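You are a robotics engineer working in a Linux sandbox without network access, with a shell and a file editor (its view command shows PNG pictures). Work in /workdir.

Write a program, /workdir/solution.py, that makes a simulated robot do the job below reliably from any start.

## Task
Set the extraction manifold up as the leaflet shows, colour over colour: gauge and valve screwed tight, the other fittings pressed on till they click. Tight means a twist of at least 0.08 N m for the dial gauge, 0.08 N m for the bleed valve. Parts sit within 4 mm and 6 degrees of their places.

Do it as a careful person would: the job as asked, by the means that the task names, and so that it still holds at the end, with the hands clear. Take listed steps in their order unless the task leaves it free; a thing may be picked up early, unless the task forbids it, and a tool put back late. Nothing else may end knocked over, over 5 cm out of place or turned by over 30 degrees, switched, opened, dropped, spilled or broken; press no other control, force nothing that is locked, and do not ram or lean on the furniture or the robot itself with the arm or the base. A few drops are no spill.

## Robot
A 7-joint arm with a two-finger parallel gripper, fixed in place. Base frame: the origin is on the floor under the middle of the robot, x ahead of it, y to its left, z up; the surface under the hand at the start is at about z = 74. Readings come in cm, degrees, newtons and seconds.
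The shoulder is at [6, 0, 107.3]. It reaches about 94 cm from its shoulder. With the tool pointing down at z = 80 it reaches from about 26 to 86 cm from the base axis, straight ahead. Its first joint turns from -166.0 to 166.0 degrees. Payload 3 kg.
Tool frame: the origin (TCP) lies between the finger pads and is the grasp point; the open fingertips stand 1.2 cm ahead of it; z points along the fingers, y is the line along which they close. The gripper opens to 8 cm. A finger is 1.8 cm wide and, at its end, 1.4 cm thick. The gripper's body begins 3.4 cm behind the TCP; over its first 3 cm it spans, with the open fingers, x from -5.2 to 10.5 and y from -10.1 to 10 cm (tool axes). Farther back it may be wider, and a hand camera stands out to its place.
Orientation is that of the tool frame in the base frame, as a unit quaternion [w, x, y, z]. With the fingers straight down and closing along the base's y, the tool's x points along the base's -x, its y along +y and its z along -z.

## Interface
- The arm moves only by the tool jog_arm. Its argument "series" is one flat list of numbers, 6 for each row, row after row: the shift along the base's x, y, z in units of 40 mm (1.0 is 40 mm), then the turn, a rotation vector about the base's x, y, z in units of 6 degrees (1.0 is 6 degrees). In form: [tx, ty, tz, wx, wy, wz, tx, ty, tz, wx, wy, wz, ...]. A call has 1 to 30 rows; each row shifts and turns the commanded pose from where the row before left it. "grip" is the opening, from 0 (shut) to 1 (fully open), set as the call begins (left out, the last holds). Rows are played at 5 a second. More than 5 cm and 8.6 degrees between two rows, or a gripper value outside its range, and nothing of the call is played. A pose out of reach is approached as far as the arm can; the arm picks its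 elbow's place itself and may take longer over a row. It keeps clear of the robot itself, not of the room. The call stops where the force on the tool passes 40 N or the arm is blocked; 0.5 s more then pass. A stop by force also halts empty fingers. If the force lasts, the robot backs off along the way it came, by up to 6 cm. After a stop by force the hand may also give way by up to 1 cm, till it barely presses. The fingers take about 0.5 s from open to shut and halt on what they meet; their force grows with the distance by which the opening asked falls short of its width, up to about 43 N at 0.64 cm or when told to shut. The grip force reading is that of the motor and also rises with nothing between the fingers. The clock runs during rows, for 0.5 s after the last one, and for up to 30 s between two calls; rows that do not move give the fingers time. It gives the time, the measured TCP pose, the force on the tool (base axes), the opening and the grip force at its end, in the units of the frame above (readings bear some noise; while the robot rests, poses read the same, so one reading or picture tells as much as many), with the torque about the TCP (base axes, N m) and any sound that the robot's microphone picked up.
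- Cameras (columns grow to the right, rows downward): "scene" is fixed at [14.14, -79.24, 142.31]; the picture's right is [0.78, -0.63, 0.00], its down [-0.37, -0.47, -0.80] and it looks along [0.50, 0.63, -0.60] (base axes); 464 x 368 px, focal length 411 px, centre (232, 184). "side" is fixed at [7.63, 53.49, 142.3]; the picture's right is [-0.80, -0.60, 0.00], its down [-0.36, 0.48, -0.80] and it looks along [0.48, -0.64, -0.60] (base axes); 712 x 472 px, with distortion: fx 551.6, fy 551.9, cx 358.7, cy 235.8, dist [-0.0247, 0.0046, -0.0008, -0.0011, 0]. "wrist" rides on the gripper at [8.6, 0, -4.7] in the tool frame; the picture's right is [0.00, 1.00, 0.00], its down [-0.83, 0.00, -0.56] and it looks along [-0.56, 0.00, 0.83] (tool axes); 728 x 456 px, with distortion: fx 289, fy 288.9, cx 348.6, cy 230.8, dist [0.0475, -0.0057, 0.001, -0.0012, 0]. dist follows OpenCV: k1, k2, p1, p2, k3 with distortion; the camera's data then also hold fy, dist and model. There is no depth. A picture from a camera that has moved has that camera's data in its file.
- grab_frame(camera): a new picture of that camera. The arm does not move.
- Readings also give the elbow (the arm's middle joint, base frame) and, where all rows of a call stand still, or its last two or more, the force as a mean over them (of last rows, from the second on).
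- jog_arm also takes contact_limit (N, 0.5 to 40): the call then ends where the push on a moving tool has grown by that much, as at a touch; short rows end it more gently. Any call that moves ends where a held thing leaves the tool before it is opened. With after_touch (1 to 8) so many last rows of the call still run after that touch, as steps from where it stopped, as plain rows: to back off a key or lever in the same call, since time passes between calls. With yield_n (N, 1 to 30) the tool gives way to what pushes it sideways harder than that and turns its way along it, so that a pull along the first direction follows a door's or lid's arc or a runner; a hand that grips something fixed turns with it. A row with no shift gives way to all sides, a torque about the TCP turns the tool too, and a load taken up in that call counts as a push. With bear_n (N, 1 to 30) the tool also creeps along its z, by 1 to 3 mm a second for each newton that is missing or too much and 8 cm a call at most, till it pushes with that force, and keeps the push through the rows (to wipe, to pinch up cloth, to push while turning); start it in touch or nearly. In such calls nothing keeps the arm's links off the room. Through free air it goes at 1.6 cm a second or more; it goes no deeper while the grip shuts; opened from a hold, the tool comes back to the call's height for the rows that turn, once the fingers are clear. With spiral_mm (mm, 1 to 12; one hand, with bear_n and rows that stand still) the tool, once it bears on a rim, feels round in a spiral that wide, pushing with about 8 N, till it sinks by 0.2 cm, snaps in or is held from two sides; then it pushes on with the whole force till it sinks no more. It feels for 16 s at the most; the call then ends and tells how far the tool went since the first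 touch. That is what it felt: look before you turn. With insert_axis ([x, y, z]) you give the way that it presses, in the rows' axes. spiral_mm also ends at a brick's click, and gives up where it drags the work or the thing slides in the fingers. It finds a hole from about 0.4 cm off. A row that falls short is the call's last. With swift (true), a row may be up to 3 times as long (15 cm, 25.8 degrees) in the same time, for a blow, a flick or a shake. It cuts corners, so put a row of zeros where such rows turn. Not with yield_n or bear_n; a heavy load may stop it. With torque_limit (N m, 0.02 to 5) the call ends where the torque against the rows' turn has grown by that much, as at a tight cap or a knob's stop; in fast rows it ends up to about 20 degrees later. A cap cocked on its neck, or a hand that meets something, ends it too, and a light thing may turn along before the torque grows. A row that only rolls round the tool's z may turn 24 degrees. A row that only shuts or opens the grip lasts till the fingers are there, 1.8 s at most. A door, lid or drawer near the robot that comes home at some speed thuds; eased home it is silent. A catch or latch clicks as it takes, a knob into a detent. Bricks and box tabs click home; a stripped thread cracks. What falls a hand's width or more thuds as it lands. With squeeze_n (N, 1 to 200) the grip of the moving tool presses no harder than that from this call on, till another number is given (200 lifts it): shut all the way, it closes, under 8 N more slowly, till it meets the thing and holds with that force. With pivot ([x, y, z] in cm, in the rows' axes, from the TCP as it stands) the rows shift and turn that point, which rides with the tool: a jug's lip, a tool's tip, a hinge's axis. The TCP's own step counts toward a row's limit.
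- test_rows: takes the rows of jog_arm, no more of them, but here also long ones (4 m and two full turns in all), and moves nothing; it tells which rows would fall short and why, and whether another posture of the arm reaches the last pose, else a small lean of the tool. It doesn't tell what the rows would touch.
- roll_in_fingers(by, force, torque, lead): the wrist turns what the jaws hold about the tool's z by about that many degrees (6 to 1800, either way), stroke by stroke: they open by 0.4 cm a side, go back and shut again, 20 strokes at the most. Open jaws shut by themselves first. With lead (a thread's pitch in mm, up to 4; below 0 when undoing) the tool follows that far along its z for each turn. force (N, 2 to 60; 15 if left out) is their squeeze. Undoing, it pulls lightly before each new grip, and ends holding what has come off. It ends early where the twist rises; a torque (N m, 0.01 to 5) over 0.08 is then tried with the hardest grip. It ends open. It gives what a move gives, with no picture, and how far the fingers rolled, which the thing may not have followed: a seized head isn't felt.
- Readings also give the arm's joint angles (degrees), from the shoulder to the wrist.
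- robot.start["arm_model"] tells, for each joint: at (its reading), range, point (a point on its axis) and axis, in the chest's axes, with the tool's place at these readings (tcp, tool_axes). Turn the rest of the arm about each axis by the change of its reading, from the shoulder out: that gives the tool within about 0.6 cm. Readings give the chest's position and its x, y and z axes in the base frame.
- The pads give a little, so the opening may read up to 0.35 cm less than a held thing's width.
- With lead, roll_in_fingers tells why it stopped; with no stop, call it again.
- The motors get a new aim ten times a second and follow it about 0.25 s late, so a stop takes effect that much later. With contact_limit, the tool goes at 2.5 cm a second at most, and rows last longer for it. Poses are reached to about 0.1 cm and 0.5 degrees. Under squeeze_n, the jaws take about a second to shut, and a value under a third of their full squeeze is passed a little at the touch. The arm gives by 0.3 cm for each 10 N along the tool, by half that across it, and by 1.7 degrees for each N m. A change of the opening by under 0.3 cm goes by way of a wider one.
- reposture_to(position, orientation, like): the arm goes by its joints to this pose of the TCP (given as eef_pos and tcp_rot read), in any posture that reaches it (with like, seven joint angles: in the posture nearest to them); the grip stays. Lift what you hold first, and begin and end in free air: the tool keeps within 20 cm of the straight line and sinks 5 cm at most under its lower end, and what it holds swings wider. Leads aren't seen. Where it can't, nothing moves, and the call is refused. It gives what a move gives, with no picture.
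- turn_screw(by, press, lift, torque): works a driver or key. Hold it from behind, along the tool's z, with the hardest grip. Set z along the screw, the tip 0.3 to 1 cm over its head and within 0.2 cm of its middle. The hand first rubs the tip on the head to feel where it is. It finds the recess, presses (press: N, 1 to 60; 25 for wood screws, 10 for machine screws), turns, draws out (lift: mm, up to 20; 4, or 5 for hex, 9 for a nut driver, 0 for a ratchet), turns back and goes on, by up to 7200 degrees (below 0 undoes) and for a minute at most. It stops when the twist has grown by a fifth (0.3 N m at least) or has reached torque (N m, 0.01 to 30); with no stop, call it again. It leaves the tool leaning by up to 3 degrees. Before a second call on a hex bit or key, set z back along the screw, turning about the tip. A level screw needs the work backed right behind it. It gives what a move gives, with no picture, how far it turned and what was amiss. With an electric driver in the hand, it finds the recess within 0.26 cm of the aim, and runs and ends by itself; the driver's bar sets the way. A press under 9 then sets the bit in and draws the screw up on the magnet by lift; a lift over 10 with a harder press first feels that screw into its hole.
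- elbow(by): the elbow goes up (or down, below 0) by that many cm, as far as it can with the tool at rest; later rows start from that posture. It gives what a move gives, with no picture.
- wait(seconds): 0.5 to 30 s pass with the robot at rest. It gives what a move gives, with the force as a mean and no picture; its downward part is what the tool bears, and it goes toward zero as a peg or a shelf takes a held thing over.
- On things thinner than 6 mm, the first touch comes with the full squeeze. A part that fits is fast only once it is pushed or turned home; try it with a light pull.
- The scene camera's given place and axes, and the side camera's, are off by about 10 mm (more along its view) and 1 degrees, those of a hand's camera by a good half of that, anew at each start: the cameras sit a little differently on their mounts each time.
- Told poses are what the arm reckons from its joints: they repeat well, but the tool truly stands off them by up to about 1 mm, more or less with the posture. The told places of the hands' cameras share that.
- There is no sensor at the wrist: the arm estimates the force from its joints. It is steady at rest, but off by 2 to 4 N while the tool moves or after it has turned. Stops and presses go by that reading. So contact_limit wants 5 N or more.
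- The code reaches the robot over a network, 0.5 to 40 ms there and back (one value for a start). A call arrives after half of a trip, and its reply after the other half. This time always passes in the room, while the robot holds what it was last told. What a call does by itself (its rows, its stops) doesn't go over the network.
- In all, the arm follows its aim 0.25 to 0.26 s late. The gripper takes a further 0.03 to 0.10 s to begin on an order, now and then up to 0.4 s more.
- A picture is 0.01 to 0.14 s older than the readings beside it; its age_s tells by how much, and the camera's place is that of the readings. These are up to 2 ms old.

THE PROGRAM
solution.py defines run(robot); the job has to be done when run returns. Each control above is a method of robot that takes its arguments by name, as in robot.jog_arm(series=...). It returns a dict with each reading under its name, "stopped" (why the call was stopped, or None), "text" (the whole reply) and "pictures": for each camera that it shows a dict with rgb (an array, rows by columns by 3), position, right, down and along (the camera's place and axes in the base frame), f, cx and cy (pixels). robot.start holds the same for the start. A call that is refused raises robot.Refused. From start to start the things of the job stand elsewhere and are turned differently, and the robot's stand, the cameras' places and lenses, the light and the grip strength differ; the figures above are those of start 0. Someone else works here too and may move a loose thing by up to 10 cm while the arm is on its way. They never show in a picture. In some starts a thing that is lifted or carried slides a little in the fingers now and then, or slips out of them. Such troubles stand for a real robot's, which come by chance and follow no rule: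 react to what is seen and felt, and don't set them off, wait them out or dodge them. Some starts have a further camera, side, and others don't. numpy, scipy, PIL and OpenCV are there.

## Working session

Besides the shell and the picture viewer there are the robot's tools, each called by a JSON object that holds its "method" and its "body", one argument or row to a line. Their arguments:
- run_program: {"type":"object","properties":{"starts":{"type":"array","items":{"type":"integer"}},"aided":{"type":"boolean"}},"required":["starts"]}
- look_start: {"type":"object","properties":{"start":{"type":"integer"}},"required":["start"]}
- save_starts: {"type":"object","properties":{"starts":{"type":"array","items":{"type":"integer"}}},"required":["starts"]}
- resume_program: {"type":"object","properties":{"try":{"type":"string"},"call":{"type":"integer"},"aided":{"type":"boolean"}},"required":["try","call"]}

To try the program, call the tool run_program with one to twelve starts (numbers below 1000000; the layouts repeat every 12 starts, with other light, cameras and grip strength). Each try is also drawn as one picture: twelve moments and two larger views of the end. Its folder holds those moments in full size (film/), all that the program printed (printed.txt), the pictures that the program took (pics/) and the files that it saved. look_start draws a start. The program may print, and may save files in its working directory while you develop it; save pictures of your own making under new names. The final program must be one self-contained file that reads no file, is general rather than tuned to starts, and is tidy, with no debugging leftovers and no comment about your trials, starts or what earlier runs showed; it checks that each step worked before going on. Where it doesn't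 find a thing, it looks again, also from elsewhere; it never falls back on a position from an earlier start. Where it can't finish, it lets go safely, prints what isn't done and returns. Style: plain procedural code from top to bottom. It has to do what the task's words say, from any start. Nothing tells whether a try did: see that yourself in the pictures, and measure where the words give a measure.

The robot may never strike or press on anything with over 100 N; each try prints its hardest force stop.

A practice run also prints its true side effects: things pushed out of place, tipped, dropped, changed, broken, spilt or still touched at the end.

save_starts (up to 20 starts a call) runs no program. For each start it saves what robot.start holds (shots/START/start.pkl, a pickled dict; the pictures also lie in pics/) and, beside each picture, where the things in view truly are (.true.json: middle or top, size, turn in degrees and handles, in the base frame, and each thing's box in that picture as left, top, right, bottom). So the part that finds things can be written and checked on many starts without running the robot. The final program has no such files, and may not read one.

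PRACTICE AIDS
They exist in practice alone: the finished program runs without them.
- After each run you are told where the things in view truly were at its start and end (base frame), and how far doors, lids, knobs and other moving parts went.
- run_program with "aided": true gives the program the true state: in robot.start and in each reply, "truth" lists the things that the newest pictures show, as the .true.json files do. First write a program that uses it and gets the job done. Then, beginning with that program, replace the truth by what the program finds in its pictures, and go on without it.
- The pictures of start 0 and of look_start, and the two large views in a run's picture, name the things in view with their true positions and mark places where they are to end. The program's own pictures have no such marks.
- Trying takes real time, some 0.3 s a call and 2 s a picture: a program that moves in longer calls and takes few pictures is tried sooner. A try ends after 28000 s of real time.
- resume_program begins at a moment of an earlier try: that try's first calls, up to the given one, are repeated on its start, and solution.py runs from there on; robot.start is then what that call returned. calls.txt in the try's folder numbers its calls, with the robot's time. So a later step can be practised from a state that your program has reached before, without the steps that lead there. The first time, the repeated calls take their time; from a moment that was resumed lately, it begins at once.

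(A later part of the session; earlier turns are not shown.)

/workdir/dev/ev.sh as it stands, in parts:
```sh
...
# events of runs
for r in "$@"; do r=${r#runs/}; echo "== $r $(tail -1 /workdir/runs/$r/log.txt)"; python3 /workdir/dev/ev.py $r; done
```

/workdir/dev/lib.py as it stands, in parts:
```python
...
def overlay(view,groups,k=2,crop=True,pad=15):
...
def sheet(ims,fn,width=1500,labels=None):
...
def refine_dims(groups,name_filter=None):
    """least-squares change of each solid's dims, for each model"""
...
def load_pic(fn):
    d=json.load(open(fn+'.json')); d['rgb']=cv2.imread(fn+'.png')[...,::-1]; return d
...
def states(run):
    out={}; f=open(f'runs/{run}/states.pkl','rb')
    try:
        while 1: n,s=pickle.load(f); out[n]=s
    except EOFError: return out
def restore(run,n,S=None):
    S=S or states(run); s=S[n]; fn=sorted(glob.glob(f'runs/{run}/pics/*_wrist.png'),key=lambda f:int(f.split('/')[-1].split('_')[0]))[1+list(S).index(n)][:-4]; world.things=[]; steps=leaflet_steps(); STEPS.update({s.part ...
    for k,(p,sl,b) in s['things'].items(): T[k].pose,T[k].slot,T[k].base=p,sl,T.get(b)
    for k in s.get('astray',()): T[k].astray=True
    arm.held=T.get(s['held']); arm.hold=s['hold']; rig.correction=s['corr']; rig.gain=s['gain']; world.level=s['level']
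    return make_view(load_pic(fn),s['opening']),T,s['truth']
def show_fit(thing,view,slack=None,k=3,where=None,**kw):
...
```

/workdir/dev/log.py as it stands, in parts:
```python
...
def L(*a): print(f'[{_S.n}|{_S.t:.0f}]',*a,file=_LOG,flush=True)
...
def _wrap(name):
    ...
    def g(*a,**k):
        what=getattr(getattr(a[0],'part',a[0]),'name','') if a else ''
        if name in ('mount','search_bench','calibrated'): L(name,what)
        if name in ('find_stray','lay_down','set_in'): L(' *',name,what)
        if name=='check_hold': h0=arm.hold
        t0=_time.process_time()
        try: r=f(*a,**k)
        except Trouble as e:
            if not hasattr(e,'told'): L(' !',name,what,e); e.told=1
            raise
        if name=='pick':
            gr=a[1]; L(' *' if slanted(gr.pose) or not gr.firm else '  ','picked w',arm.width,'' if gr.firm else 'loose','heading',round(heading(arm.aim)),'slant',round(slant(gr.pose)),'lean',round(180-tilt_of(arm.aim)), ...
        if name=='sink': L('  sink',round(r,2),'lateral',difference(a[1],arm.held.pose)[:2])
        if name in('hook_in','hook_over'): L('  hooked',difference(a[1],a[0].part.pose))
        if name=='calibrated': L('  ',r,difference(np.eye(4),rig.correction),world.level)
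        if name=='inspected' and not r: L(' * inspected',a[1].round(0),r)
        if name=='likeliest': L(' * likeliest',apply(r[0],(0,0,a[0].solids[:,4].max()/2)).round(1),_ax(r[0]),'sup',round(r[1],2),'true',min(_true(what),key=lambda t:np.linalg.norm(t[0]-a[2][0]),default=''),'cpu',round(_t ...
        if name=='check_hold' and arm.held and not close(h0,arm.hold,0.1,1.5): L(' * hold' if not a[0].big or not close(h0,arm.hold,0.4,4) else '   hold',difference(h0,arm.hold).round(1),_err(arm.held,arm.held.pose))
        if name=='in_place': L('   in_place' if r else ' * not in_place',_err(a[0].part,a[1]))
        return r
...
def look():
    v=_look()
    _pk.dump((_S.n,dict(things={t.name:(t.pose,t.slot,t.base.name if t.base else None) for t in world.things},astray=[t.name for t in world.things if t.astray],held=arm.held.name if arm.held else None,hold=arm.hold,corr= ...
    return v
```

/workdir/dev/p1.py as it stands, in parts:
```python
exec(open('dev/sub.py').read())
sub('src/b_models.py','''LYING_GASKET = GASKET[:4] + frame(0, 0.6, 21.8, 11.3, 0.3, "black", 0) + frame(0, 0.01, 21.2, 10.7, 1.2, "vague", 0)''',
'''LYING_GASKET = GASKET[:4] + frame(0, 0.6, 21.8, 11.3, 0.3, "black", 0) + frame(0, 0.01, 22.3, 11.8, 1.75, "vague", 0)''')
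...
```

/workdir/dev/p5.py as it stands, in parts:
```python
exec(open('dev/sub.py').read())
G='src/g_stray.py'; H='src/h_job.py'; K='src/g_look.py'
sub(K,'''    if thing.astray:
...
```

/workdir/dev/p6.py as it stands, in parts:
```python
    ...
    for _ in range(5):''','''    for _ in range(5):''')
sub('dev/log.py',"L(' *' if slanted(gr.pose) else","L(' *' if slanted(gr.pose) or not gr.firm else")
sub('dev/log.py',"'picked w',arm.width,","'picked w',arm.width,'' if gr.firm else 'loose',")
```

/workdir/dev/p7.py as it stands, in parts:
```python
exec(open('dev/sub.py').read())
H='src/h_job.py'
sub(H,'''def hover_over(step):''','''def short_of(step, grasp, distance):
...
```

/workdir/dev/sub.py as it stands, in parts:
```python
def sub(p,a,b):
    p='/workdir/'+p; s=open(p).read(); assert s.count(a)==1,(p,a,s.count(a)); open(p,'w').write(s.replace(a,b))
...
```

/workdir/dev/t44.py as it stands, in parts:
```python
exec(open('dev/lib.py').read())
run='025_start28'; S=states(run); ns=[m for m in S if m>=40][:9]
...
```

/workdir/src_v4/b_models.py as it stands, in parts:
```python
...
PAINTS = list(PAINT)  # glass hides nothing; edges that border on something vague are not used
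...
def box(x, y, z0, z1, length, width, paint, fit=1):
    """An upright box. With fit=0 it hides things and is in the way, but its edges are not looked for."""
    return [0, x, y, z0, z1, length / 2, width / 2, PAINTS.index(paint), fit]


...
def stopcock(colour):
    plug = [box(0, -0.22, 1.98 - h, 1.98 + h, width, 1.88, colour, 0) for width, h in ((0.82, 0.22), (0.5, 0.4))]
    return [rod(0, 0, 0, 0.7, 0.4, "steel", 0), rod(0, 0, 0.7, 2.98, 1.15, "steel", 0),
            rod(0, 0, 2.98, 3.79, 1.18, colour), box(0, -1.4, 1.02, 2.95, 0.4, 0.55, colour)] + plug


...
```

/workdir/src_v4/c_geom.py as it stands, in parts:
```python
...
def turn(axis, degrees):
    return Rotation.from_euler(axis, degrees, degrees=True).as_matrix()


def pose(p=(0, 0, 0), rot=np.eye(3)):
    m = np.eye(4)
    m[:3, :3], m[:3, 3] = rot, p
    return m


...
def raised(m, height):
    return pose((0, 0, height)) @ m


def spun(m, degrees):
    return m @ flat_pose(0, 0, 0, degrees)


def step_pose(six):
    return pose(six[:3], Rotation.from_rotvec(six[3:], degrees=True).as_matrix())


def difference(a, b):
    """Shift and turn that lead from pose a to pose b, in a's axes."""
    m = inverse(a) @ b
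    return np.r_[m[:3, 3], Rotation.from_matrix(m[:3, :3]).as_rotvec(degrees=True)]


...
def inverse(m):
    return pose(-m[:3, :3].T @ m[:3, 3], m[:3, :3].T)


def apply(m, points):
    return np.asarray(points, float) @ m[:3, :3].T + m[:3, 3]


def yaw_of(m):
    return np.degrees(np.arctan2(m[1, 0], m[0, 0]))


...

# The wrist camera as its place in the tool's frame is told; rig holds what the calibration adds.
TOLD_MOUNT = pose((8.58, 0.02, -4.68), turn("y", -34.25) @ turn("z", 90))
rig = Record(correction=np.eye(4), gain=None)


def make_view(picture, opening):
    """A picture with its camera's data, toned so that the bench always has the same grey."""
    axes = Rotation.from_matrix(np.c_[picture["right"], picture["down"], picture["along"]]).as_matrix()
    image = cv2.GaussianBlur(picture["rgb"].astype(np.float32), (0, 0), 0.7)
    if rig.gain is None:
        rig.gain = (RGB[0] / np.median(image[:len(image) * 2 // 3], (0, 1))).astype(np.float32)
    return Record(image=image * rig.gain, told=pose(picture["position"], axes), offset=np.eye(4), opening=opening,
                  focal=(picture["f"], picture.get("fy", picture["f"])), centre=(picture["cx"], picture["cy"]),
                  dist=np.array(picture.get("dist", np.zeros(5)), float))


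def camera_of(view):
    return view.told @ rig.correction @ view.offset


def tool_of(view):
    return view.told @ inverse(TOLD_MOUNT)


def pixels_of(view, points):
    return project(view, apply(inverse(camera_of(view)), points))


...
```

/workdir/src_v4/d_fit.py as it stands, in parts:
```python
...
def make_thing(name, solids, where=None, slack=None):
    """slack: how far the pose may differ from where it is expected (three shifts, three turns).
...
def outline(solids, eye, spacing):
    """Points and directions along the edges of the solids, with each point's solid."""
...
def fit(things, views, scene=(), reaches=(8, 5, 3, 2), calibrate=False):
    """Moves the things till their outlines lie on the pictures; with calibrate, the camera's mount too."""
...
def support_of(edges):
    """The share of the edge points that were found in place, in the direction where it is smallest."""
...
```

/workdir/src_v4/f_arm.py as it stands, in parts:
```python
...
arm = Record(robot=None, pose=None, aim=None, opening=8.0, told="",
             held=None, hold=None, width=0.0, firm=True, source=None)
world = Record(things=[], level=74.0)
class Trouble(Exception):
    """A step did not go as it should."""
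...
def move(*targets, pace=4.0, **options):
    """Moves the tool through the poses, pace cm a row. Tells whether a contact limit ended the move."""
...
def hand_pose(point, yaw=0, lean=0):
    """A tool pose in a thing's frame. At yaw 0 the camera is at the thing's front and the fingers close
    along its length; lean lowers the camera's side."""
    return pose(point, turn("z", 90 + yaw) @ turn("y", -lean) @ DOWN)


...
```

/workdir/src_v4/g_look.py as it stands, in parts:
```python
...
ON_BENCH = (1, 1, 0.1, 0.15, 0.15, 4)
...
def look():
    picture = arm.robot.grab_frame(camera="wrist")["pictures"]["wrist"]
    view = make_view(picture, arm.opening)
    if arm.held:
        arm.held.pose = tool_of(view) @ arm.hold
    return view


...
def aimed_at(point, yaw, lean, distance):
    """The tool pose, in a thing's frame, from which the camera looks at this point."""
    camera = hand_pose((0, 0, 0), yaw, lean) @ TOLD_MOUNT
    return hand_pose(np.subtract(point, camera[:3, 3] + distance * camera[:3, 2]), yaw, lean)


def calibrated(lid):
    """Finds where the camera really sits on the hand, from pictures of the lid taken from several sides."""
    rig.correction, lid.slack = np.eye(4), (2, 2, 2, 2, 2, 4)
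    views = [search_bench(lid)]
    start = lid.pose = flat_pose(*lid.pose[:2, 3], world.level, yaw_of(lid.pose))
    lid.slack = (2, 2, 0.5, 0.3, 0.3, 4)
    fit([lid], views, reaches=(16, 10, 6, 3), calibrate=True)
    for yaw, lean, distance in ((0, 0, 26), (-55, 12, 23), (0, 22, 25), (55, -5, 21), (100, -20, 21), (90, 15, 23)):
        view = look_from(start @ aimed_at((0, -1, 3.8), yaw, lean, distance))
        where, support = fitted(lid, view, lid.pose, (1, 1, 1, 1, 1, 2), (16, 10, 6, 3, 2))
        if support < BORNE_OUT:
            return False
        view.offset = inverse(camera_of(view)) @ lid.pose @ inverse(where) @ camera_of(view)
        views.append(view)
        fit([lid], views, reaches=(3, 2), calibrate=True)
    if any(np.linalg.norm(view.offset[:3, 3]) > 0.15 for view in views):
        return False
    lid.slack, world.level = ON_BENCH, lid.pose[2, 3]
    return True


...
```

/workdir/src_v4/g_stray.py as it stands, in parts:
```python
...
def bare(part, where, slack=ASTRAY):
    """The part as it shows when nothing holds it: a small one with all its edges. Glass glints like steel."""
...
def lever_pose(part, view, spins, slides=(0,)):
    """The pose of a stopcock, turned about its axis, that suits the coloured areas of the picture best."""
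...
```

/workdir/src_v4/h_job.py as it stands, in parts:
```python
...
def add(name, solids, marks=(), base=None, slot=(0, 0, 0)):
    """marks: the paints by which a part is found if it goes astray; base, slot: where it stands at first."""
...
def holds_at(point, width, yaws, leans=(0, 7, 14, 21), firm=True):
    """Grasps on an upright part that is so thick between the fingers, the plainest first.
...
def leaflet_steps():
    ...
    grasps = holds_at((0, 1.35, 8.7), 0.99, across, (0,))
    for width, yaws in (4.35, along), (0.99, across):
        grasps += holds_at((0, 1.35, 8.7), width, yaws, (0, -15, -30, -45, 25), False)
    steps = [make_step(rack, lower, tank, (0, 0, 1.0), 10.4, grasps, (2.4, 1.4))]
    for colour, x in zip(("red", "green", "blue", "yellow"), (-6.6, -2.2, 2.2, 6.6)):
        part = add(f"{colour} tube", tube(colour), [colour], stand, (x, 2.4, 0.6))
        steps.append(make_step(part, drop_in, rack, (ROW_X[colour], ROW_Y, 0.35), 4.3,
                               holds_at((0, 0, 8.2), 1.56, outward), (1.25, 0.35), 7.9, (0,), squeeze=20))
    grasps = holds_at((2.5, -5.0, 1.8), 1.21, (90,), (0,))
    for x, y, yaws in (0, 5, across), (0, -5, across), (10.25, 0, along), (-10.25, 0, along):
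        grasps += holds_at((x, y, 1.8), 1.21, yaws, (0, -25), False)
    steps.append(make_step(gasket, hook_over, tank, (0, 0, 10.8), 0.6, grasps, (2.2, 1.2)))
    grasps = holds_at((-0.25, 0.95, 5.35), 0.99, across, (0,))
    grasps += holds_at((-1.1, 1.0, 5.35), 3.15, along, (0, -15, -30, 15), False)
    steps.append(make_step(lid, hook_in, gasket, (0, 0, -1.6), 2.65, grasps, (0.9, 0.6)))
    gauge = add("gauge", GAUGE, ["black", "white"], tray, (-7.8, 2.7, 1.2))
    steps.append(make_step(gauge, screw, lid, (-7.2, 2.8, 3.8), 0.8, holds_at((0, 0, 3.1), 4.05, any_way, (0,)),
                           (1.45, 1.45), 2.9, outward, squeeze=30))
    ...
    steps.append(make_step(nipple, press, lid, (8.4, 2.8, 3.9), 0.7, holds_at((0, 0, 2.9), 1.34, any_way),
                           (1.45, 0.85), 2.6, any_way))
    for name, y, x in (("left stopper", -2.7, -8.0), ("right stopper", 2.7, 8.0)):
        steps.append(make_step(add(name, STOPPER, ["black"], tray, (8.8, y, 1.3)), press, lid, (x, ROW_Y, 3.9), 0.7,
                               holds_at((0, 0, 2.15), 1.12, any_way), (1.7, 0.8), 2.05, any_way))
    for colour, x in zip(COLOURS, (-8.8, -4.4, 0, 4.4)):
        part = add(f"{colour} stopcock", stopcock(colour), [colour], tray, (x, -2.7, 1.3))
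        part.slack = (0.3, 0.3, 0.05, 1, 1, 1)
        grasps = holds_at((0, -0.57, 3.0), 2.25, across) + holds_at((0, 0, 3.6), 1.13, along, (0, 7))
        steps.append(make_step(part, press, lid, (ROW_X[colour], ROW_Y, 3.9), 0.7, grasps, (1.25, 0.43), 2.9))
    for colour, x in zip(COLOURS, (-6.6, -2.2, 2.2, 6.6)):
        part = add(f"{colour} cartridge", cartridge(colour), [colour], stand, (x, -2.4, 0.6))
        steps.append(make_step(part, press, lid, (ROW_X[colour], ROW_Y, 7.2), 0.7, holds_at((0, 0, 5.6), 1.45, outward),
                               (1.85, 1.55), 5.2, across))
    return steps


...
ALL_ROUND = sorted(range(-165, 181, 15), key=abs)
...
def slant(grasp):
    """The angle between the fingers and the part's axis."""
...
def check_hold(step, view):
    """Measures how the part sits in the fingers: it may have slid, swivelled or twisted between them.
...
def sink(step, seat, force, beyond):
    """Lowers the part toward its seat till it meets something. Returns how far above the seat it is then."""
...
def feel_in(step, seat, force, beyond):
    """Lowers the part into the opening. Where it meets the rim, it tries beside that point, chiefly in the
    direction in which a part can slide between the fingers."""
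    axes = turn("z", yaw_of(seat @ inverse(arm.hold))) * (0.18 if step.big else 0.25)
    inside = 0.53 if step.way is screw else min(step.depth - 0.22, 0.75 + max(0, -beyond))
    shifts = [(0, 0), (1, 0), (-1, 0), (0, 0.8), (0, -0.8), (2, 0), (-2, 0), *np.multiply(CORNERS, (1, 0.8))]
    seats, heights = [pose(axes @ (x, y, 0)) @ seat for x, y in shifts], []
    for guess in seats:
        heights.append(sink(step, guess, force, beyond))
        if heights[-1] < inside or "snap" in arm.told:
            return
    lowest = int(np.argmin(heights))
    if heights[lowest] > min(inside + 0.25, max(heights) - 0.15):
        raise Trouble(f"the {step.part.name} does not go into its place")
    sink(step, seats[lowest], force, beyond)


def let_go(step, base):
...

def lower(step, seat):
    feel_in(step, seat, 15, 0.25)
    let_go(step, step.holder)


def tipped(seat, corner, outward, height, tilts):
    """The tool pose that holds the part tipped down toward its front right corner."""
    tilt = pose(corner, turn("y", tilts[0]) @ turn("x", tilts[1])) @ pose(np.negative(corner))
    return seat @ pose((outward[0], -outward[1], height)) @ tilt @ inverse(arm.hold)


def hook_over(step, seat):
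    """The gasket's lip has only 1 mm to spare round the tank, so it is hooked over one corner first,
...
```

{"method": "run_program", "body": {
  "starts": [45,13],
  "aided": true
}}

```text
start 45: the program ran to its end; ended at 72 s after 39 calls; force stops 0; side effects: spe rack is still touched; picture: runs/033_start45/film.png
truly, at the start (base frame, cm): manifold tank middle [55.7, -9.8, 79.7], turned -94.0 degrees; collection rack middle [69.9, 9.8, 78.9], turned -90.0 degrees; tank gasket middle [55.3, 15.7, 74.5], turned -88.0 degrees; manifold lid middle [64.8, -39.4, 77.0], turned -86.0 degrees; red banded tube middle [84.1, 15.5, 78.9], turned -88.0 degrees; yellow banded tube middle [83.8, 24.3, 78.9], turned -88.0 degrees; green banded tube middle [84.3, 11.1, 78.9], turned -88.0 degrees; blue banded tube middle [84.0, 19.9, 78.9], turned -88.0 degrees; dial gauge middle [53.6, -27.7, 77.1], turned -108.0 degrees; bleed valve middle [51.1, -35.1, 76.9], turned -108.0 degrees; hose nipple middle [49.8, -39.3, 77.4], turned -108.0 degrees; port stopper middle [43.3, -41.8, 76.5], turned -108.0 degrees; port stopper middle [48.4, -43.5, 76.5], turned -108.0 degrees; red stopcock middle [47.0, -29.1, 77.2], turned -108.0 degrees; yellow stopcock middle [44.2, -37.5, 77.2], turned -108.0 degrees; green stopcock middle [48.4, -25.0, 77.2], turned -108.0 degrees
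truly, at the end (base frame, cm): manifold tank middle [55.7, -9.8, 79.7], turned -94.0 degrees; collection rack middle [55.8, -9.9, 79.9], turned -94.0 degrees; tank gasket middle [55.3, 15.7, 74.5], turned -88.0 degrees; manifold lid middle [64.8, -39.4, 77.0], turned -86.0 degrees; red banded tube middle [84.1, 15.5, 78.9], turned -88.0 degrees; yellow banded tube middle [83.8, 24.3, 78.9], turned -88.0 degrees; green banded tube middle [84.3, 11.1, 78.9], turned -88.0 degrees; blue banded tube middle [84.0, 19.9, 78.9], turned -88.0 degrees; dial gauge middle [53.6, -27.7, 77.1], turned -108.0 degrees; bleed valve middle [51.1, -35.1, 76.9], turned -108.0 degrees; hose nipple middle [49.8, -39.3, 77.4], turned -108.0 degrees; port stopper middle [43.3, -41.8, 76.5], turned -108.0 degrees; port stopper middle [48.4, -43.5, 76.5], turned -108.0 degrees; red stopcock middle [47.0, -29.1, 77.2], turned -108.0 degrees; yellow stopcock middle [44.2, -37.5, 77.2], turned -108.0 degrees; green stopcock middle [48.4, -25.0, 77.2], turned -108.0 degrees
2 [ 0.18  0.02  0.13  0.1  -0.    0.07]
4 [ 0.18 -0.02  0.11 -0.04  0.06  0.08]
6 [ 0.2  -0.    0.09  0.09  0.07  0.03]
8 [ 0.22  0.02  0.13  0.06  0.05 -0.07]
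10 [ 0.15 -0.05  0.1  -0.01  0.03  0.02]
12 [ 0.13 -0.07  0.14 -0.08 -0.02  0.07]
14 [ 0.17 -0.03  0.11 -0.02  0.07  0.11]
16 [0.16 0.02 0.14 0.06 0.04 0.01]
18 [ 0.18  0.03  0.15 -0.02 -0.03  0.05]
20 [ 0.15  0.02  0.14 -0.02  0.01  0.06]
22 [0.16 0.   0.11 0.04 0.07 0.06]
24 [ 0.15 -0.01  0.13 -0.01  0.07  0.02]
26 [ 0.15 -0.04  0.11 -0.02  0.01  0.02]
28 [ 0.15 -0.03  0.13 -0.07  0.11  0.02]
33 [ 0.15 -0.03  0.15  0.05  0.14  0.04]
37 [ 0.14 -0.03  0.15 -0.04  0.02 -0.04]
0.1697236503035242

start 13: the program ran to its end; ended at 74 s after 41 calls; force stops 0; side effects: spe rack is still touched; picture: runs/033_start13/film.png
truly, at the start (base frame, cm): manifold tank middle [54.4, -11.4, 79.7], turned -95.0 degrees; collection rack middle [69.3, 13.5, 78.9], turned -90.0 degrees; tank gasket middle [47.6, 17.5, 74.5], turned -102.0 degrees; manifold lid middle [69.1, -39.2, 77.0], turned -96.0 degrees; red banded tube middle [85.1, 14.2, 78.9], turned -95.0 degrees; yellow banded tube middle [85.9, 22.9, 78.9], turned -95.0 degrees; green banded tube middle [84.7, 9.8, 78.9], turned -95.0 degrees; blue banded tube middle [85.5, 18.5, 78.9], turned -95.0 degrees; dial gauge middle [57.9, -30.2, 77.1], turned -101.0 degrees; bleed valve middle [56.5, -37.8, 76.9], turned -101.0 degrees; hose nipple middle [55.6, -42.1, 77.4], turned -101.0 degrees; port stopper middle [49.5, -45.4, 76.5], turned -101.0 degrees; port stopper middle [54.8, -46.5, 76.5], turned -101.0 degrees; red stopcock middle [51.6, -32.4, 77.2], turned -101.0 degrees; yellow stopcock middle [49.9, -41.0, 77.2], turned -101.0 degrees; green stopcock middle [52.4, -28.1, 77.2], turned -101.0 degrees
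truly, at the end (base frame, cm): manifold tank middle [54.4, -11.4, 79.7], turned -95.0 degrees; collection rack middle [54.5, -11.4, 79.9], turned -95.0 degrees; tank gasket middle [47.6, 17.5, 74.5], turned -102.0 degrees; manifold lid middle [69.1, -39.2, 77.0], turned -96.0 degrees; red banded tube middle [85.1, 14.2, 78.9], turned -95.0 degrees; yellow banded tube middle [85.9, 22.9, 78.9], turned -95.0 degrees; green banded tube middle [84.7, 9.8, 78.9], turned -95.0 degrees; blue banded tube middle [85.5, 18.5, 78.9], turned -95.0 degrees; dial gauge middle [57.9, -30.2, 77.1], turned -101.0 degrees; bleed valve middle [56.5, -37.8, 76.9], turned -101.0 degrees; hose nipple middle [55.6, -42.1, 77.4], turned -101.0 degrees; port stopper middle [49.5, -45.4, 76.5], turned -101.0 degrees; port stopper middle [54.8, -46.5, 76.5], turned -101.0 degrees; red stopcock middle [51.6, -32.4, 77.2], turned -101.0 degrees; yellow stopcock middle [49.9, -41.0, 77.2], turned -101.0 degrees; green stopcock middle [52.4, -28.1, 77.2], turned -101.0 degrees
2 [ 0.04 -0.04  0.03 -0.04  0.1  -0.02]
4 [ 0.01 -0.06  0.02 -0.06  0.1  -0.01]
6 [-0.01 -0.04  0.05  0.02  0.12 -0.04]
8 [ 0.04 -0.06  0.01  0.    0.07  0.08]
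10 [ 0.03 -0.02  0.06  0.01  0.05 -0.  ]
12 [-0.01  0.    0.02 -0.03 -0.05 -0.02]
14 [ 0.07 -0.01  0.03  0.03  0.02  0.06]
16 [-0.   -0.06  0.03 -0.02  0.09  0.  ]
18 [ 0.01 -0.06  0.03 -0.01  0.1   0.06]
20 [ 0.06 -0.07  0.04  0.03  0.07  0.05]
22 [ 0.03 -0.05  0.    0.03  0.04  0.02]
24 [ 0.05  0.01  0.02 -0.   -0.01  0.  ]
26 [ 0.03 -0.01  0.01  0.03 -0.01 -0.07]
28 [ 0.01 -0.02  0.01 -0.04 -0.02  0.08]
30 [ 0.02  0.    0.05 -0.04  0.11  0.08]
35 [ 0.03  0.02  0.03 -0.   -0.05  0.09]
39 [ 0.01  0.02  0.04 -0.09  0.05  0.03]
0.09666060741572835
```

```bash
cd /workdir; cat > dev/t52.py <<'E'
import sys; sys.path.insert(0,'dev')
from lib import *
def outl(view,part,where,c,im,k):
    b=bare(part,where); eye=inverse(inverse(camera_of(view))@where)[:3,3]
    pts,_,own=outline(b.solids,eye,0.03)
    keep=b.solids[own,7]!=PAINTS.index('steel')
    for p in pixels_of(view,apply(where,pts[keep])): cv2.circle(im,tuple(np.round(((p+.5)*k-.5)).astype(int)),1,c,-1)
ims=[];lab=[]
for a in sys.argv[1:]:
    run,n=a.split(':'); v,T,tr=restore(run,int(n)); p=arm.held; k=4
    im=cv2.resize(np.clip(v.image[...,::-1]*1.3,0,255).astype(np.uint8),None,fx=k,fy=k,interpolation=cv2.INTER_CUBIC)
    w=lever_pose(p,v,ALL_ROUND[:7],(0,0.4,0.8,1.2)); print(a,difference(p.pose,w).round(2),'hold',inverse(arm.hold)[:3,3].round(2))
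    raw=im.copy(); outl(v,p,p.pose,(0,255,0),im,k); outl(v,p,w,(255,255,0),im,k)
    c=(pixels_of(v,apply(p.pose,(0,-0.5,2.3)))*k).astype(int); sl=np.s_[max(c[1]-200,0):c[1]+200,c[0]-180:c[0]+180]
    ims+= [raw[sl][::-1,::-1],im[sl][::-1,::-1]]; lab+=[a,'']
sheet(ims,'o.png',1440,lab)
E
python3 dev/t52.py 028_start41:280 028_start41:301 028_start36:295 028_start37:318; sed -n '/mount red stopcock/,/mount yellow stopcock/p' runs/028_start41/log.txt | grep -v jog_arm | cut -c1-140 | head -40
```

```text
028_start41:280 [ 0.  -0.2  0.  -0.   0.  12. ] hold [ 0.08 -0.57  3.02]
028_start41:301 [ 0.   -0.22  0.08 -0.   -0.   10.  ] hold [ 0.   -0.57  2.93]
028_start36:295 [ 0.   -0.17  0.11 -0.   -0.   10.  ] hold [-0.02 -0.57  3.05]
028_start37:318 [-0.   -0.2   0.04 -0.   -0.   12.  ] hold [ 0.07 -0.57  3.02]
[271|576] mount red stopcock
[273|580]    still_ther fit red stopcock 0.81 d [ 0.    0.06 -0.    0.22 -0.02  0.05] 
[275|586]    still_ther fit red stopcock 0.62 d [-0.02 -0.   -0.01  0.45 -0.04  0.04] 
[280|593]    g fit red stopcock 0.48 d [ 0.01 -0.01  0.01 -0.05 -0.22  0.  ] 
[280|593]    g fit red stopcock 0.03 d [-0.    0.    0.19 -0.   -0.    0.  ] 
[280|593]    g fit red stopcock 0.00 d [ 0.  0.  0.  0.  0. -0.] 
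[280|593]    g fit red stopcock 0.03 d [ 0.01 -0.   -0.3  -0.03 -0.14  0.02] 
[280|593]  * hold [ 0.  -0.2  0.  -0.   0.  12. ] 
[280|593]    picked w 2.26  heading 101 slant 0 lean 0 room 1.05 [0.  0.3]
[283|597]    stays fit lid 0.82 d [ 0.18 -0.   -0.01 -0.05 -0.1  -0.49] 
[285|600]    g fit red stopcock 0.56 d [ 0.   -0.    0.   -0.04 -0.19  0.01] 
[285|600]    stays fit lid 0.74 d [-0.15  0.02  0.01 -0.03  0.01  0.45] 
[287|602]    g fit red stopcock 0.56 d [ 0.01 -0.01  0.01 -0.05 -0.26  0.  ] 
[287|602]  * set_in red stopcock
[288|603]   sink 0.33 lateral [-0.01 -0.07]
[293|608]    still_ther fit red stopcock 0.57 d [ 0.01 -0.   -0.05 -0.32 -0.31 -0.62] 
[296|611]    still_ther fit red stopcock 0.77 d [ 0.02  0.14 -0.03  2.05 -1.49  0.71] 
[301|617]    g fit red stopcock 0.60 d [ 0.02  0.01 -0.   -0.1  -0.57 -0.  ] 
[301|617]  * hold [ 0.  -0.2  0.1  0.  -0.  10. ] 
[301|617]    picked w 2.28  heading 64 slant 0 lean 0 room 0.45 [0.  0.3]
[303|619]    g fit red stopcock 0.60 d [ 0.02  0.01 -0.   -0.1  -0.55 -0.  ] 
[303|619]    stays fit lid 0.70 d [-0.03  0.   -0.01 -0.01  0.03  0.02] 
[305|620]    g fit red stopcock 0.59 d [ 0.02  0.01 -0.   -0.09 -0.54 -0.01] 
[305|620]  * set_in red stopcock
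[306|622]   sink 0.37 lateral [ 0.02 -0.06]
[311|627]    still_ther fit red stopcock 0.62 d [-0.01  0.02 -0.04  0.04  0.53 -1.95] 
[316|633]    g fit red stopcock 0.28 d [ 0.    0.01  0.02 -0.01 -0.02  0.01] 
[316|633]    g fit red stopcock 0.02 d [0.   0.01 0.02 0.01 0.03 0.  ] 
[316|633]    g fit red stopcock 0.07 d [-0.    0.02  0.4   0.01  0.06 -0.03] 
[316|633]    g fit red stopcock 0.01 d [-0.   -0.   -0.05 -0.   -0.01  0.01] 
[316|633]  * hold [ 0.  -0.2 -0.  -0.  -0.  15. ] 
[316|633]    picked w 2.26  heading 75 slant 14 lean 14 room 0.32 [0.  0.3]
[319|637]    g fit red stopcock 0.46 d [-0.02  0.01  0.03  0.06  0.22 -0.06] 
[319|637]    g fit red stopcock 0.03 d [ 0.    0.02 -0.02 -0.   -0.   -0.01] 
[319|637]    g fit red stopcock 0.01 d [ 0.01  0.03  0.   -0.   -0.01  0.  ] 
[319|637]    g fit red stopcock 0.01 d [-0.   -0.   -0.08  0.    0.    0.01] 
[319|637]    stays fit lid 0.67 d [ 0.01  0.03 -0.    0.07 -0.06 -0.04] 
[321|639]    g fit red stopcock 0.46 d [0.   0.01 0.02 0.   0.   0.02] 
[321|639]    g fit red stopcock 0.04 d [-0.    0.02  0.09  0.02  0.08 -0.01] 
[321|639]    g fit red stopcock 0.01 d [ 0.01  0.03  0.2  -0.01 -0.02  0.  ] 
```

View /workdir/o.png

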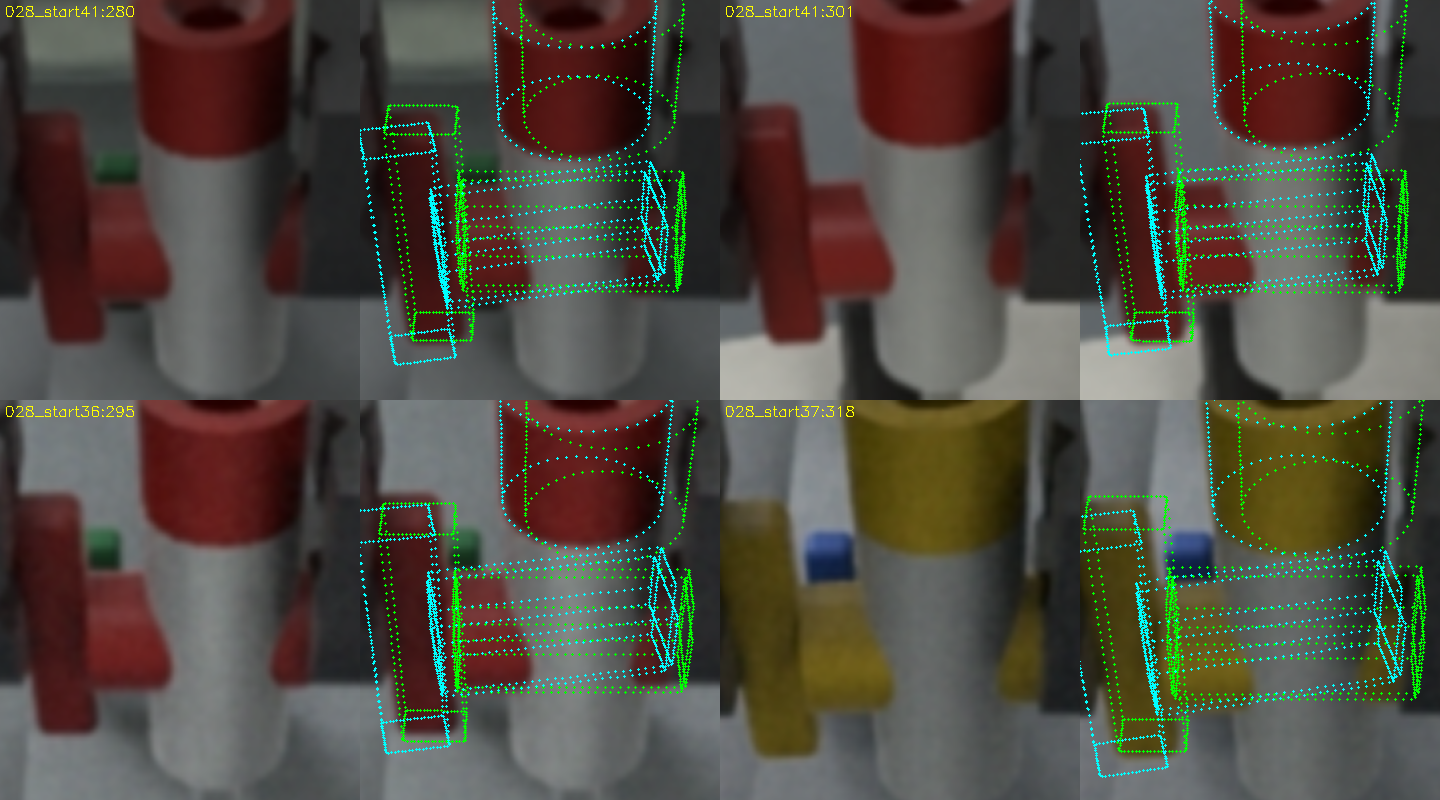

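```bash
cd /workdir; cat > dev/t53.py <<'E'
import sys; sys.path.insert(0,'dev')
from lib import *
import lib
groups=[]; ys=[]
for s in (36,37,38,39,40,41,42,44,46,47):
    run=f'028_start{s}'; S=states(run); done=set()
    for n in S:
        h=S[n]['held']
        if h and 'stopcock' in h and h not in done:
            done.add(h); v,T,tr=restore(run,n,S); p=arm.held
            sol=p.solids.copy(); sol[:,8]=1; sol[0,8]=0; sol[4:,8]=0
            t=make_thing('stopcock',sol,p.pose@pose((0,-0.15,0)),(0.06,0.3,0.2,0.05,1,1))
            g=fit([t],[v],[],(10,6,4,3,2)); groups+=g
            ys.append(np.r_[(inverse(t.pose)@tool_of(v))[:3,3],support_of(g[0]),v.opening]); 
ys=np.array(ys); print(np.median(ys,0),ys.std(0)); print(ys[:,1].round(2))
refine_dims(groups)
sheet([overlay(g.view,[g],4) for g in groups[:4]],'o.png')
E
python3 dev/t53.py
```

```text
[ 0.005 -0.421  2.946  0.641  2.26 ] [0.041 0.018 0.037 0.142 0.017]
[-0.4  -0.42 -0.41 -0.4  -0.43 -0.42 -0.41 -0.41 -0.43 -0.43 -0.42 -0.46 -0.41 -0.42 -0.41 -0.41 -0.43 -0.44 -0.44 -0.43 -0.38 -0.42 -0.41 -0.43 -0.42 -0.42 -0.42 -0.45 -0.46 -0.42 -0.46 -0.46 -0.44 -0.45 -0.44 -0.42
 -0.41 -0.42 -0.42 -0.42]
stopcock    1 steel   n=1064 ok=0.91 [-0.04  0.    0.69  2.97  1.18  1.15]  d [-0.04  0.   -0.01 -0.01  0.03 -0.  ]  rms 0.28
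stopcock    2 red     n= 879 ok=0.74 [0.   0.01 2.99 3.75 1.19 1.18]  d [ 0.    0.01  0.01 -0.04  0.01 -0.  ]  rms 0.18
stopcock    3 red     n= 452 ok=0.76 [-0.01 -1.36  1.02  2.96  0.4   0.57]  d [-0.01  0.04 -0.    0.01 -0.    0.02]  rms 0.35
```

View /workdir/o.png

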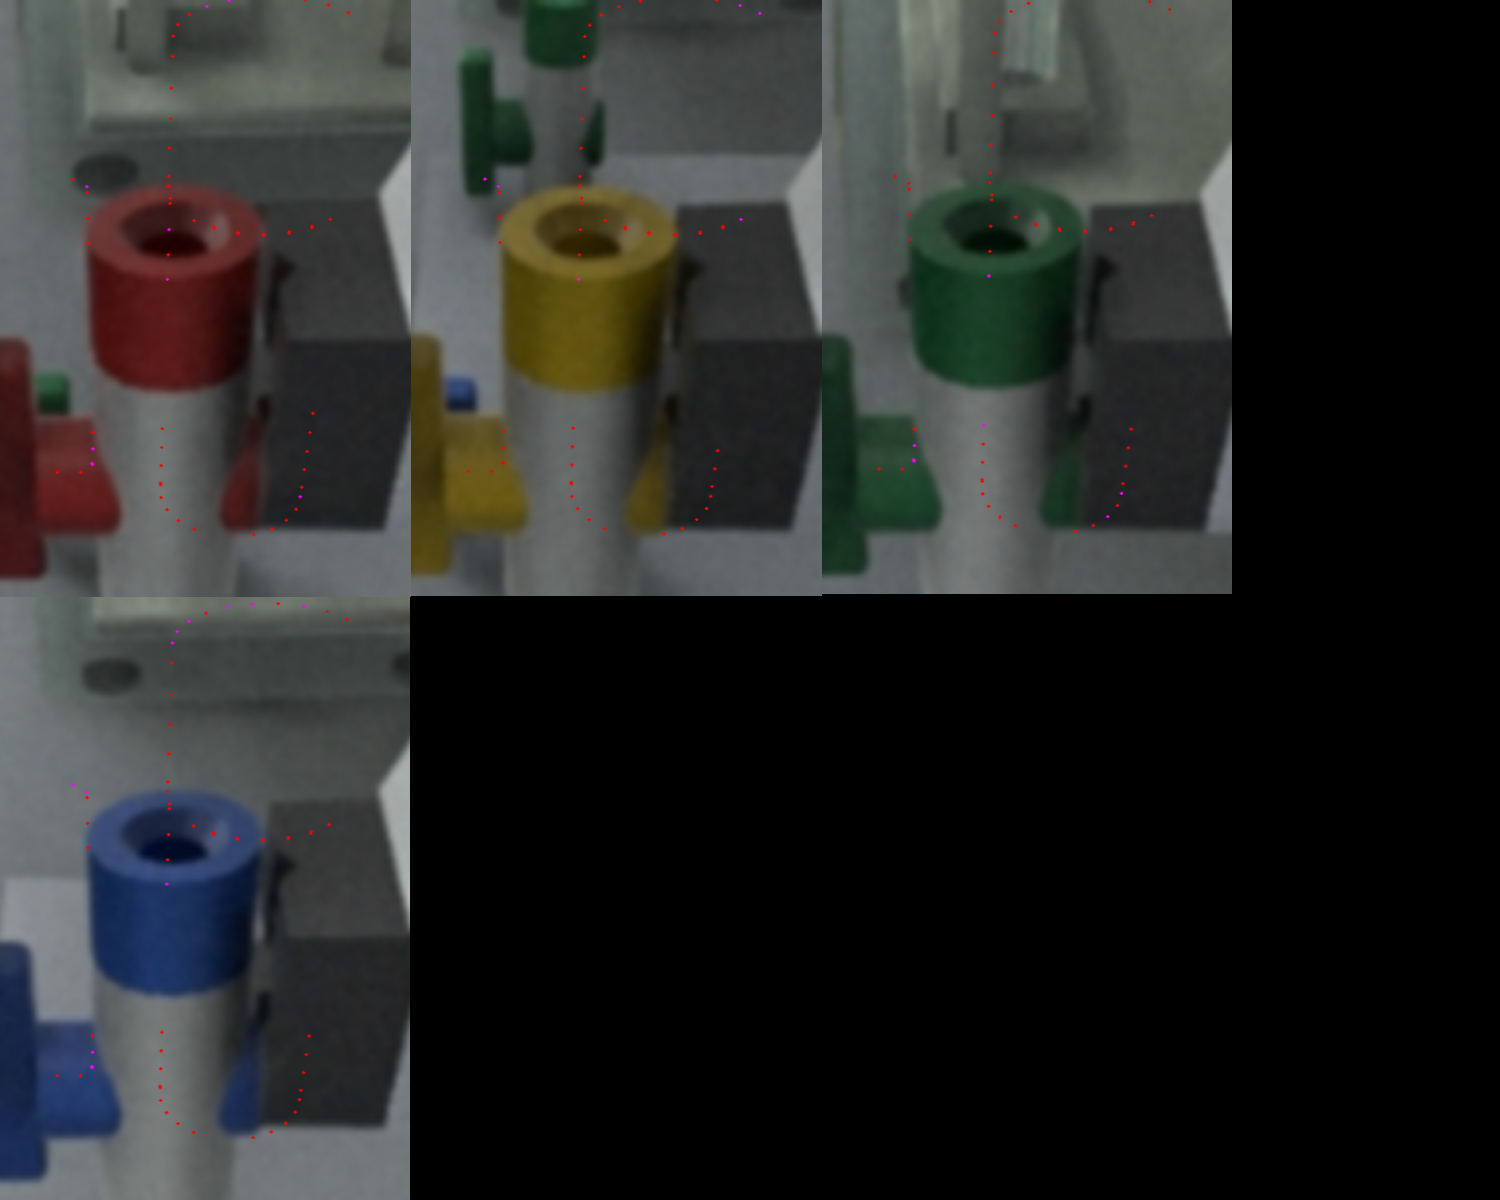

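```bash
cd /workdir; cat > dev/p8.py <<'E'
import sys; sys.path.insert(0,'/workdir/dev')
from sub import *
sub('src/b_models.py','box(0, -1.4, 1.02, 2.95, 0.4, 0.55, colour)','box(0, -1.36, 1.02, 2.95, 0.4, 0.56, colour)')
sub('src/h_job.py','holds_at((0, -0.57, 3.0), 2.25, across)','holds_at((0, -0.42, 3.0), 2.25, across)')
sub('src/c_geom.py','''# The wrist camera as its place in the tool's frame is told; rig holds what the calibration adds.
TOLD_MOUNT = pose((8.58, 0.02, -4.68), turn("y", -34.25) @ turn("z", 90))
rig = Record(correction=np.eye(4), gain=None)


def make_view(picture, opening):''','''# mount: the wrist camera's place in the tool's frame, as the robot tells it; correction: what that is off by.
MOUNT = pose((8.58, 0.02, -4.68), turn("y", -34.25) @ turn("z", 90))
rig = Record(mount=MOUNT, correction=np.eye(4), gain=None)


def make_view(picture, tool, opening):''')
sub('src/c_geom.py','''    return Record(image=image * rig.gain, told=pose(picture["position"], axes), offset=np.eye(4), opening=opening,
                  focal=(picture["f"], picture.get("fy", picture["f"])), centre=(picture["cx"], picture["cy"]),
                  dist=np.array(picture.get("dist", np.zeros(5)), float))''','''    told = pose(picture["position"], axes)
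    return Record(image=image * rig.gain, told=told, mount=inverse(tool) @ told, offset=np.eye(4), opening=opening,
                  focal=(picture["f"], picture.get("fy", picture["f"])), centre=(picture["cx"], picture["cy"]),
                  dist=np.array(picture.get("dist", np.zeros(5)), float))''')
sub('src/c_geom.py','inverse(TOLD_MOUNT)','inverse(rig.mount)')
sub('src/g_look.py','make_view(picture, arm.opening)','make_view(picture, arm.pose, arm.opening)')
sub('src/g_look.py','@ TOLD_MOUNT','@ MOUNT')
sub('src/g_stray.py','@ TOLD_MOUNT','@ MOUNT')
sub('src/g_look.py','''    lid.slack, world.level = ON_BENCH, lid.pose[2, 3]
''','''    rig.mount = MOUNT @ step_pose(np.mean([difference(MOUNT, view.mount) for view in views], 0))
    lid.slack, world.level = ON_BENCH, lid.pose[2, 3]
''')
sub('src/h_job.py','''    grasps = holds_at((2.5, -5.0, 1.8), 1.21, (90,), (0,))
''','''    grasps = [grasp for x in (2.5, 1.0, -0.5) for grasp in holds_at((x, -5.0, 1.8), 1.21, across, (0,))]
''')
sub('src/h_job.py','''def lower(step, seat):
    feel_in(step, seat, 15, 0.25)
    let_go(step, step.holder)
''','''def lower(step, seat):
    """If an end of the rack meets the rim, the rack swivels in the fingers with little force.
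    So a picture has to show that it is inside before it goes all the way down."""
    hold, height = arm.hold, sink(step, seat, 10, 0.7 - step.depth)
    check_hold(step, look())
    if height > step.depth - 0.45 or abs(difference(hold, arm.hold)[4]) > 1.8:
        raise Trouble("the rack has met the rim of the tank")
    move(raised(seat, -0.25) @ inverse(hold), pace=0.4, contact_limit=15)
    if arm.held.pose[2, 3] - seat[2, 3] > 0.75:
        raise Trouble("the rack does not go down into the tank")
    let_go(step, step.holder)
''')
sub('src/h_job.py','''(0, 0.18 if''' if False else '''    axes = turn("z", yaw_of(seat @ inverse(arm.hold))) * (0.18 if step.big else 0.25)''','''    axes = 0.25 * turn("z", yaw_of(seat @ inverse(arm.hold)))''')
sub('dev/log.py','corr=rig.correction,','corr=rig.correction,mount=rig.mount,')
sub('dev/lib.py',"return make_view(load_pic(fn),s['opening'])","rig.mount=s.get('mount',MOUNT)\n    return make_view(load_pic(fn),np.eye(4),s['opening'])")
sub('dev/resume.py',"rig.correction=s['corr'];","rig.correction=s['corr']; rig.mount=s.get('mount',MOUNT);")
sub('dev/log.py',"L('  ',r,difference(np.eye(4),rig.correction),world.level)","L('  ',r,difference(np.eye(4),rig.correction),world.level,difference(MOUNT,rig.mount))")
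E
python3 dev/p8.py; grep -n TOLD_MOUNT src/*.py dev/log.py dev/lib.py; cat > dev/t54.py <<'E'
import sys; sys.path.insert(0,'dev')
from lib import *
for s in (36,37,38,39,40,41,42,44,46,47):
    run=f'028_start{s}'; S=states(run); done=set(); out=[]
    for n in S:
        h=S[n]['held']
        if h and 'stopcock' in h and h not in done:
            done.add(h); v,T,tr=restore(run,n,S); p=arm.held; p.pose=p.pose@pose((0,-0.15,0))
            w=lever_pose(p,v,ALL_ROUND[:7],(0,0.4,0.8,1.2)); out.append(difference(p.pose,w)[[1,2,5]].round(2))
    print(s,*out)
E
python3 dev/t54.py
```

```text
36 [-0.05  0.11 10.  ] [0.   0.04 4.  ] [-0.02  0.04  4.  ] [-0.02  0.04  6.  ]
37 [-0.    0.11 -2.  ] [-0.05  0.04 13.  ] [-0.02  0.    4.  ] [-0.02  0.    2.  ]
38 [-0.   -0.11  0.  ] [-0.   -0.11  0.  ] [-0.02 -0.15  2.  ] [-0.02 -0.07  2.  ]
39 [0. 0. 4.] [0. 0. 4.] [0. 0. 4.] [0.   0.04 6.  ]
40 [0.   0.04 2.  ] [ 0.02 -0.    0.  ] [ 0.02 -0.    0.  ] [ 0.02 -0.    0.  ]
41 [-0.05  0.    8.  ] [-0.07  0.   13.  ] [-0.02  0.    0.  ] [-0.05  0.    4.  ]
42 [-0.    0.04  4.  ] [0.   0.04 4.  ] [ 0.02 -0.    2.  ] [-0.02  0.    8.  ]
44 [0.   0.04 4.  ] [0.   0.04 0.  ] [-0.05 -0.15  2.  ] [-0.05 -0.04  6.  ]
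46 [-0.02  0.    0.  ] [-0.05  0.   10.  ] [ 0.   -0.08  0.  ] [0. 0. 0.]
47 [0. 0. 0.] [0. 0. 0.] [ 0.   -0.04  4.  ] [ 0.02 -0.04  0.  ]
```

```bash
cd /workdir; cat > dev/t55.py <<'E'
import sys; sys.path.insert(0,'dev')
from lib import *
data=[]
for s in (36,37,38,39,40,41,42,44,46,47):
    run=f'028_start{s}'; S=states(run); done={}
    for n in S:
        h=S[n]['held']
        if h and 'stopcock' in h and done.get(h,0)<3:
            done[h]=done.get(h,0)+1
            if done[h]==2: continue
            v,T,tr=restore(run,n,S); p=arm.held; v.offset=rig.correction
            hold=arm.hold; g=inverse(hold); g=pose((g[0,3],-0.42,g[2,3]),hand_pose((0,0,0),90 if g[0,1]**2<.5 and g[1,1]>0 else -90,0)[:3,:3]) if slant(g)<3 else None
            if g is not None: data.append((s,n,h,v,p.solids,tool_of(v)@inverse(g)))
pickle.dump(data,open('dev/cocks.pkl','wb')); print(len(data))
E
python3 dev/t55.py; cat > dev/t56.py <<'E'
import sys; sys.path.insert(0,'dev')
from lib import *
data=pickle.load(open('dev/cocks.pkl','rb')); rig.correction=np.eye(4); world.things=[]
groups=[]
for s,n,h,v,_,w in data:
    sol=np.array(stopcock(h.split()[0]),float); sol[1,8]=1
    t=make_thing('stopcock',sol,w,(0.06,0.1,0.2,0.05,1,0.01)); groups+=fit([t],[v],[],(10,6,4,3,2))
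refine_dims(groups)
sheet([overlay(g.view,[g],4) for g in groups[:24:3]],'o.png')
for start in (0,12,-12):
    R=[]
    for s,n,h,v,_,w in data:
        t=make_thing('stopcock',stopcock(h.split()[0]),spun(w,start),(0.06,0.1,0.3,0.05,1,20)); g=fit([t],[v],[],(10,6,4,3,2))
        R.append((difference(w,t.pose)[5],support_of(g[0])))
    R=np.array(R); print(start,np.percentile(R[:,0],[0,5,25,50,75,95,100]).round(1),np.percentile(R[:,1],[0,5,50]).round(2))
E
python3 dev/t56.py
```

```text
76
stopcock    1 steel   n=1873 ok=0.38 [-0.12  0.    0.79  3.03  1.12  1.15]  d [-0.12  0.    0.09  0.05 -0.03 -0.  ]  rms 0.39
stopcock    2 red     n=1622 ok=0.03 [-0.03 -0.01  2.99  3.81  1.15  1.18]  d [-0.03 -0.01  0.01  0.02 -0.03 -0.  ]  rms 0.23
stopcock    3 red     n=1040 ok=0.02 [ 0.04 -1.37  1.02  2.95  0.37  0.53]  d [ 0.04 -0.01  0.   -0.   -0.03 -0.03]  rms 0.2
0 [-19.6  -2.9  -0.    0.    0.   12.6  20.1] [0. 0. 0.]
12 [ 6.5 11.7 12.  15.3 22.5 25.7 28.2] [0. 0. 0.]
-12 [-44.  -32.  -12.  -12.  -12.  -11.8  -9.6] [0. 0. 0.]
```

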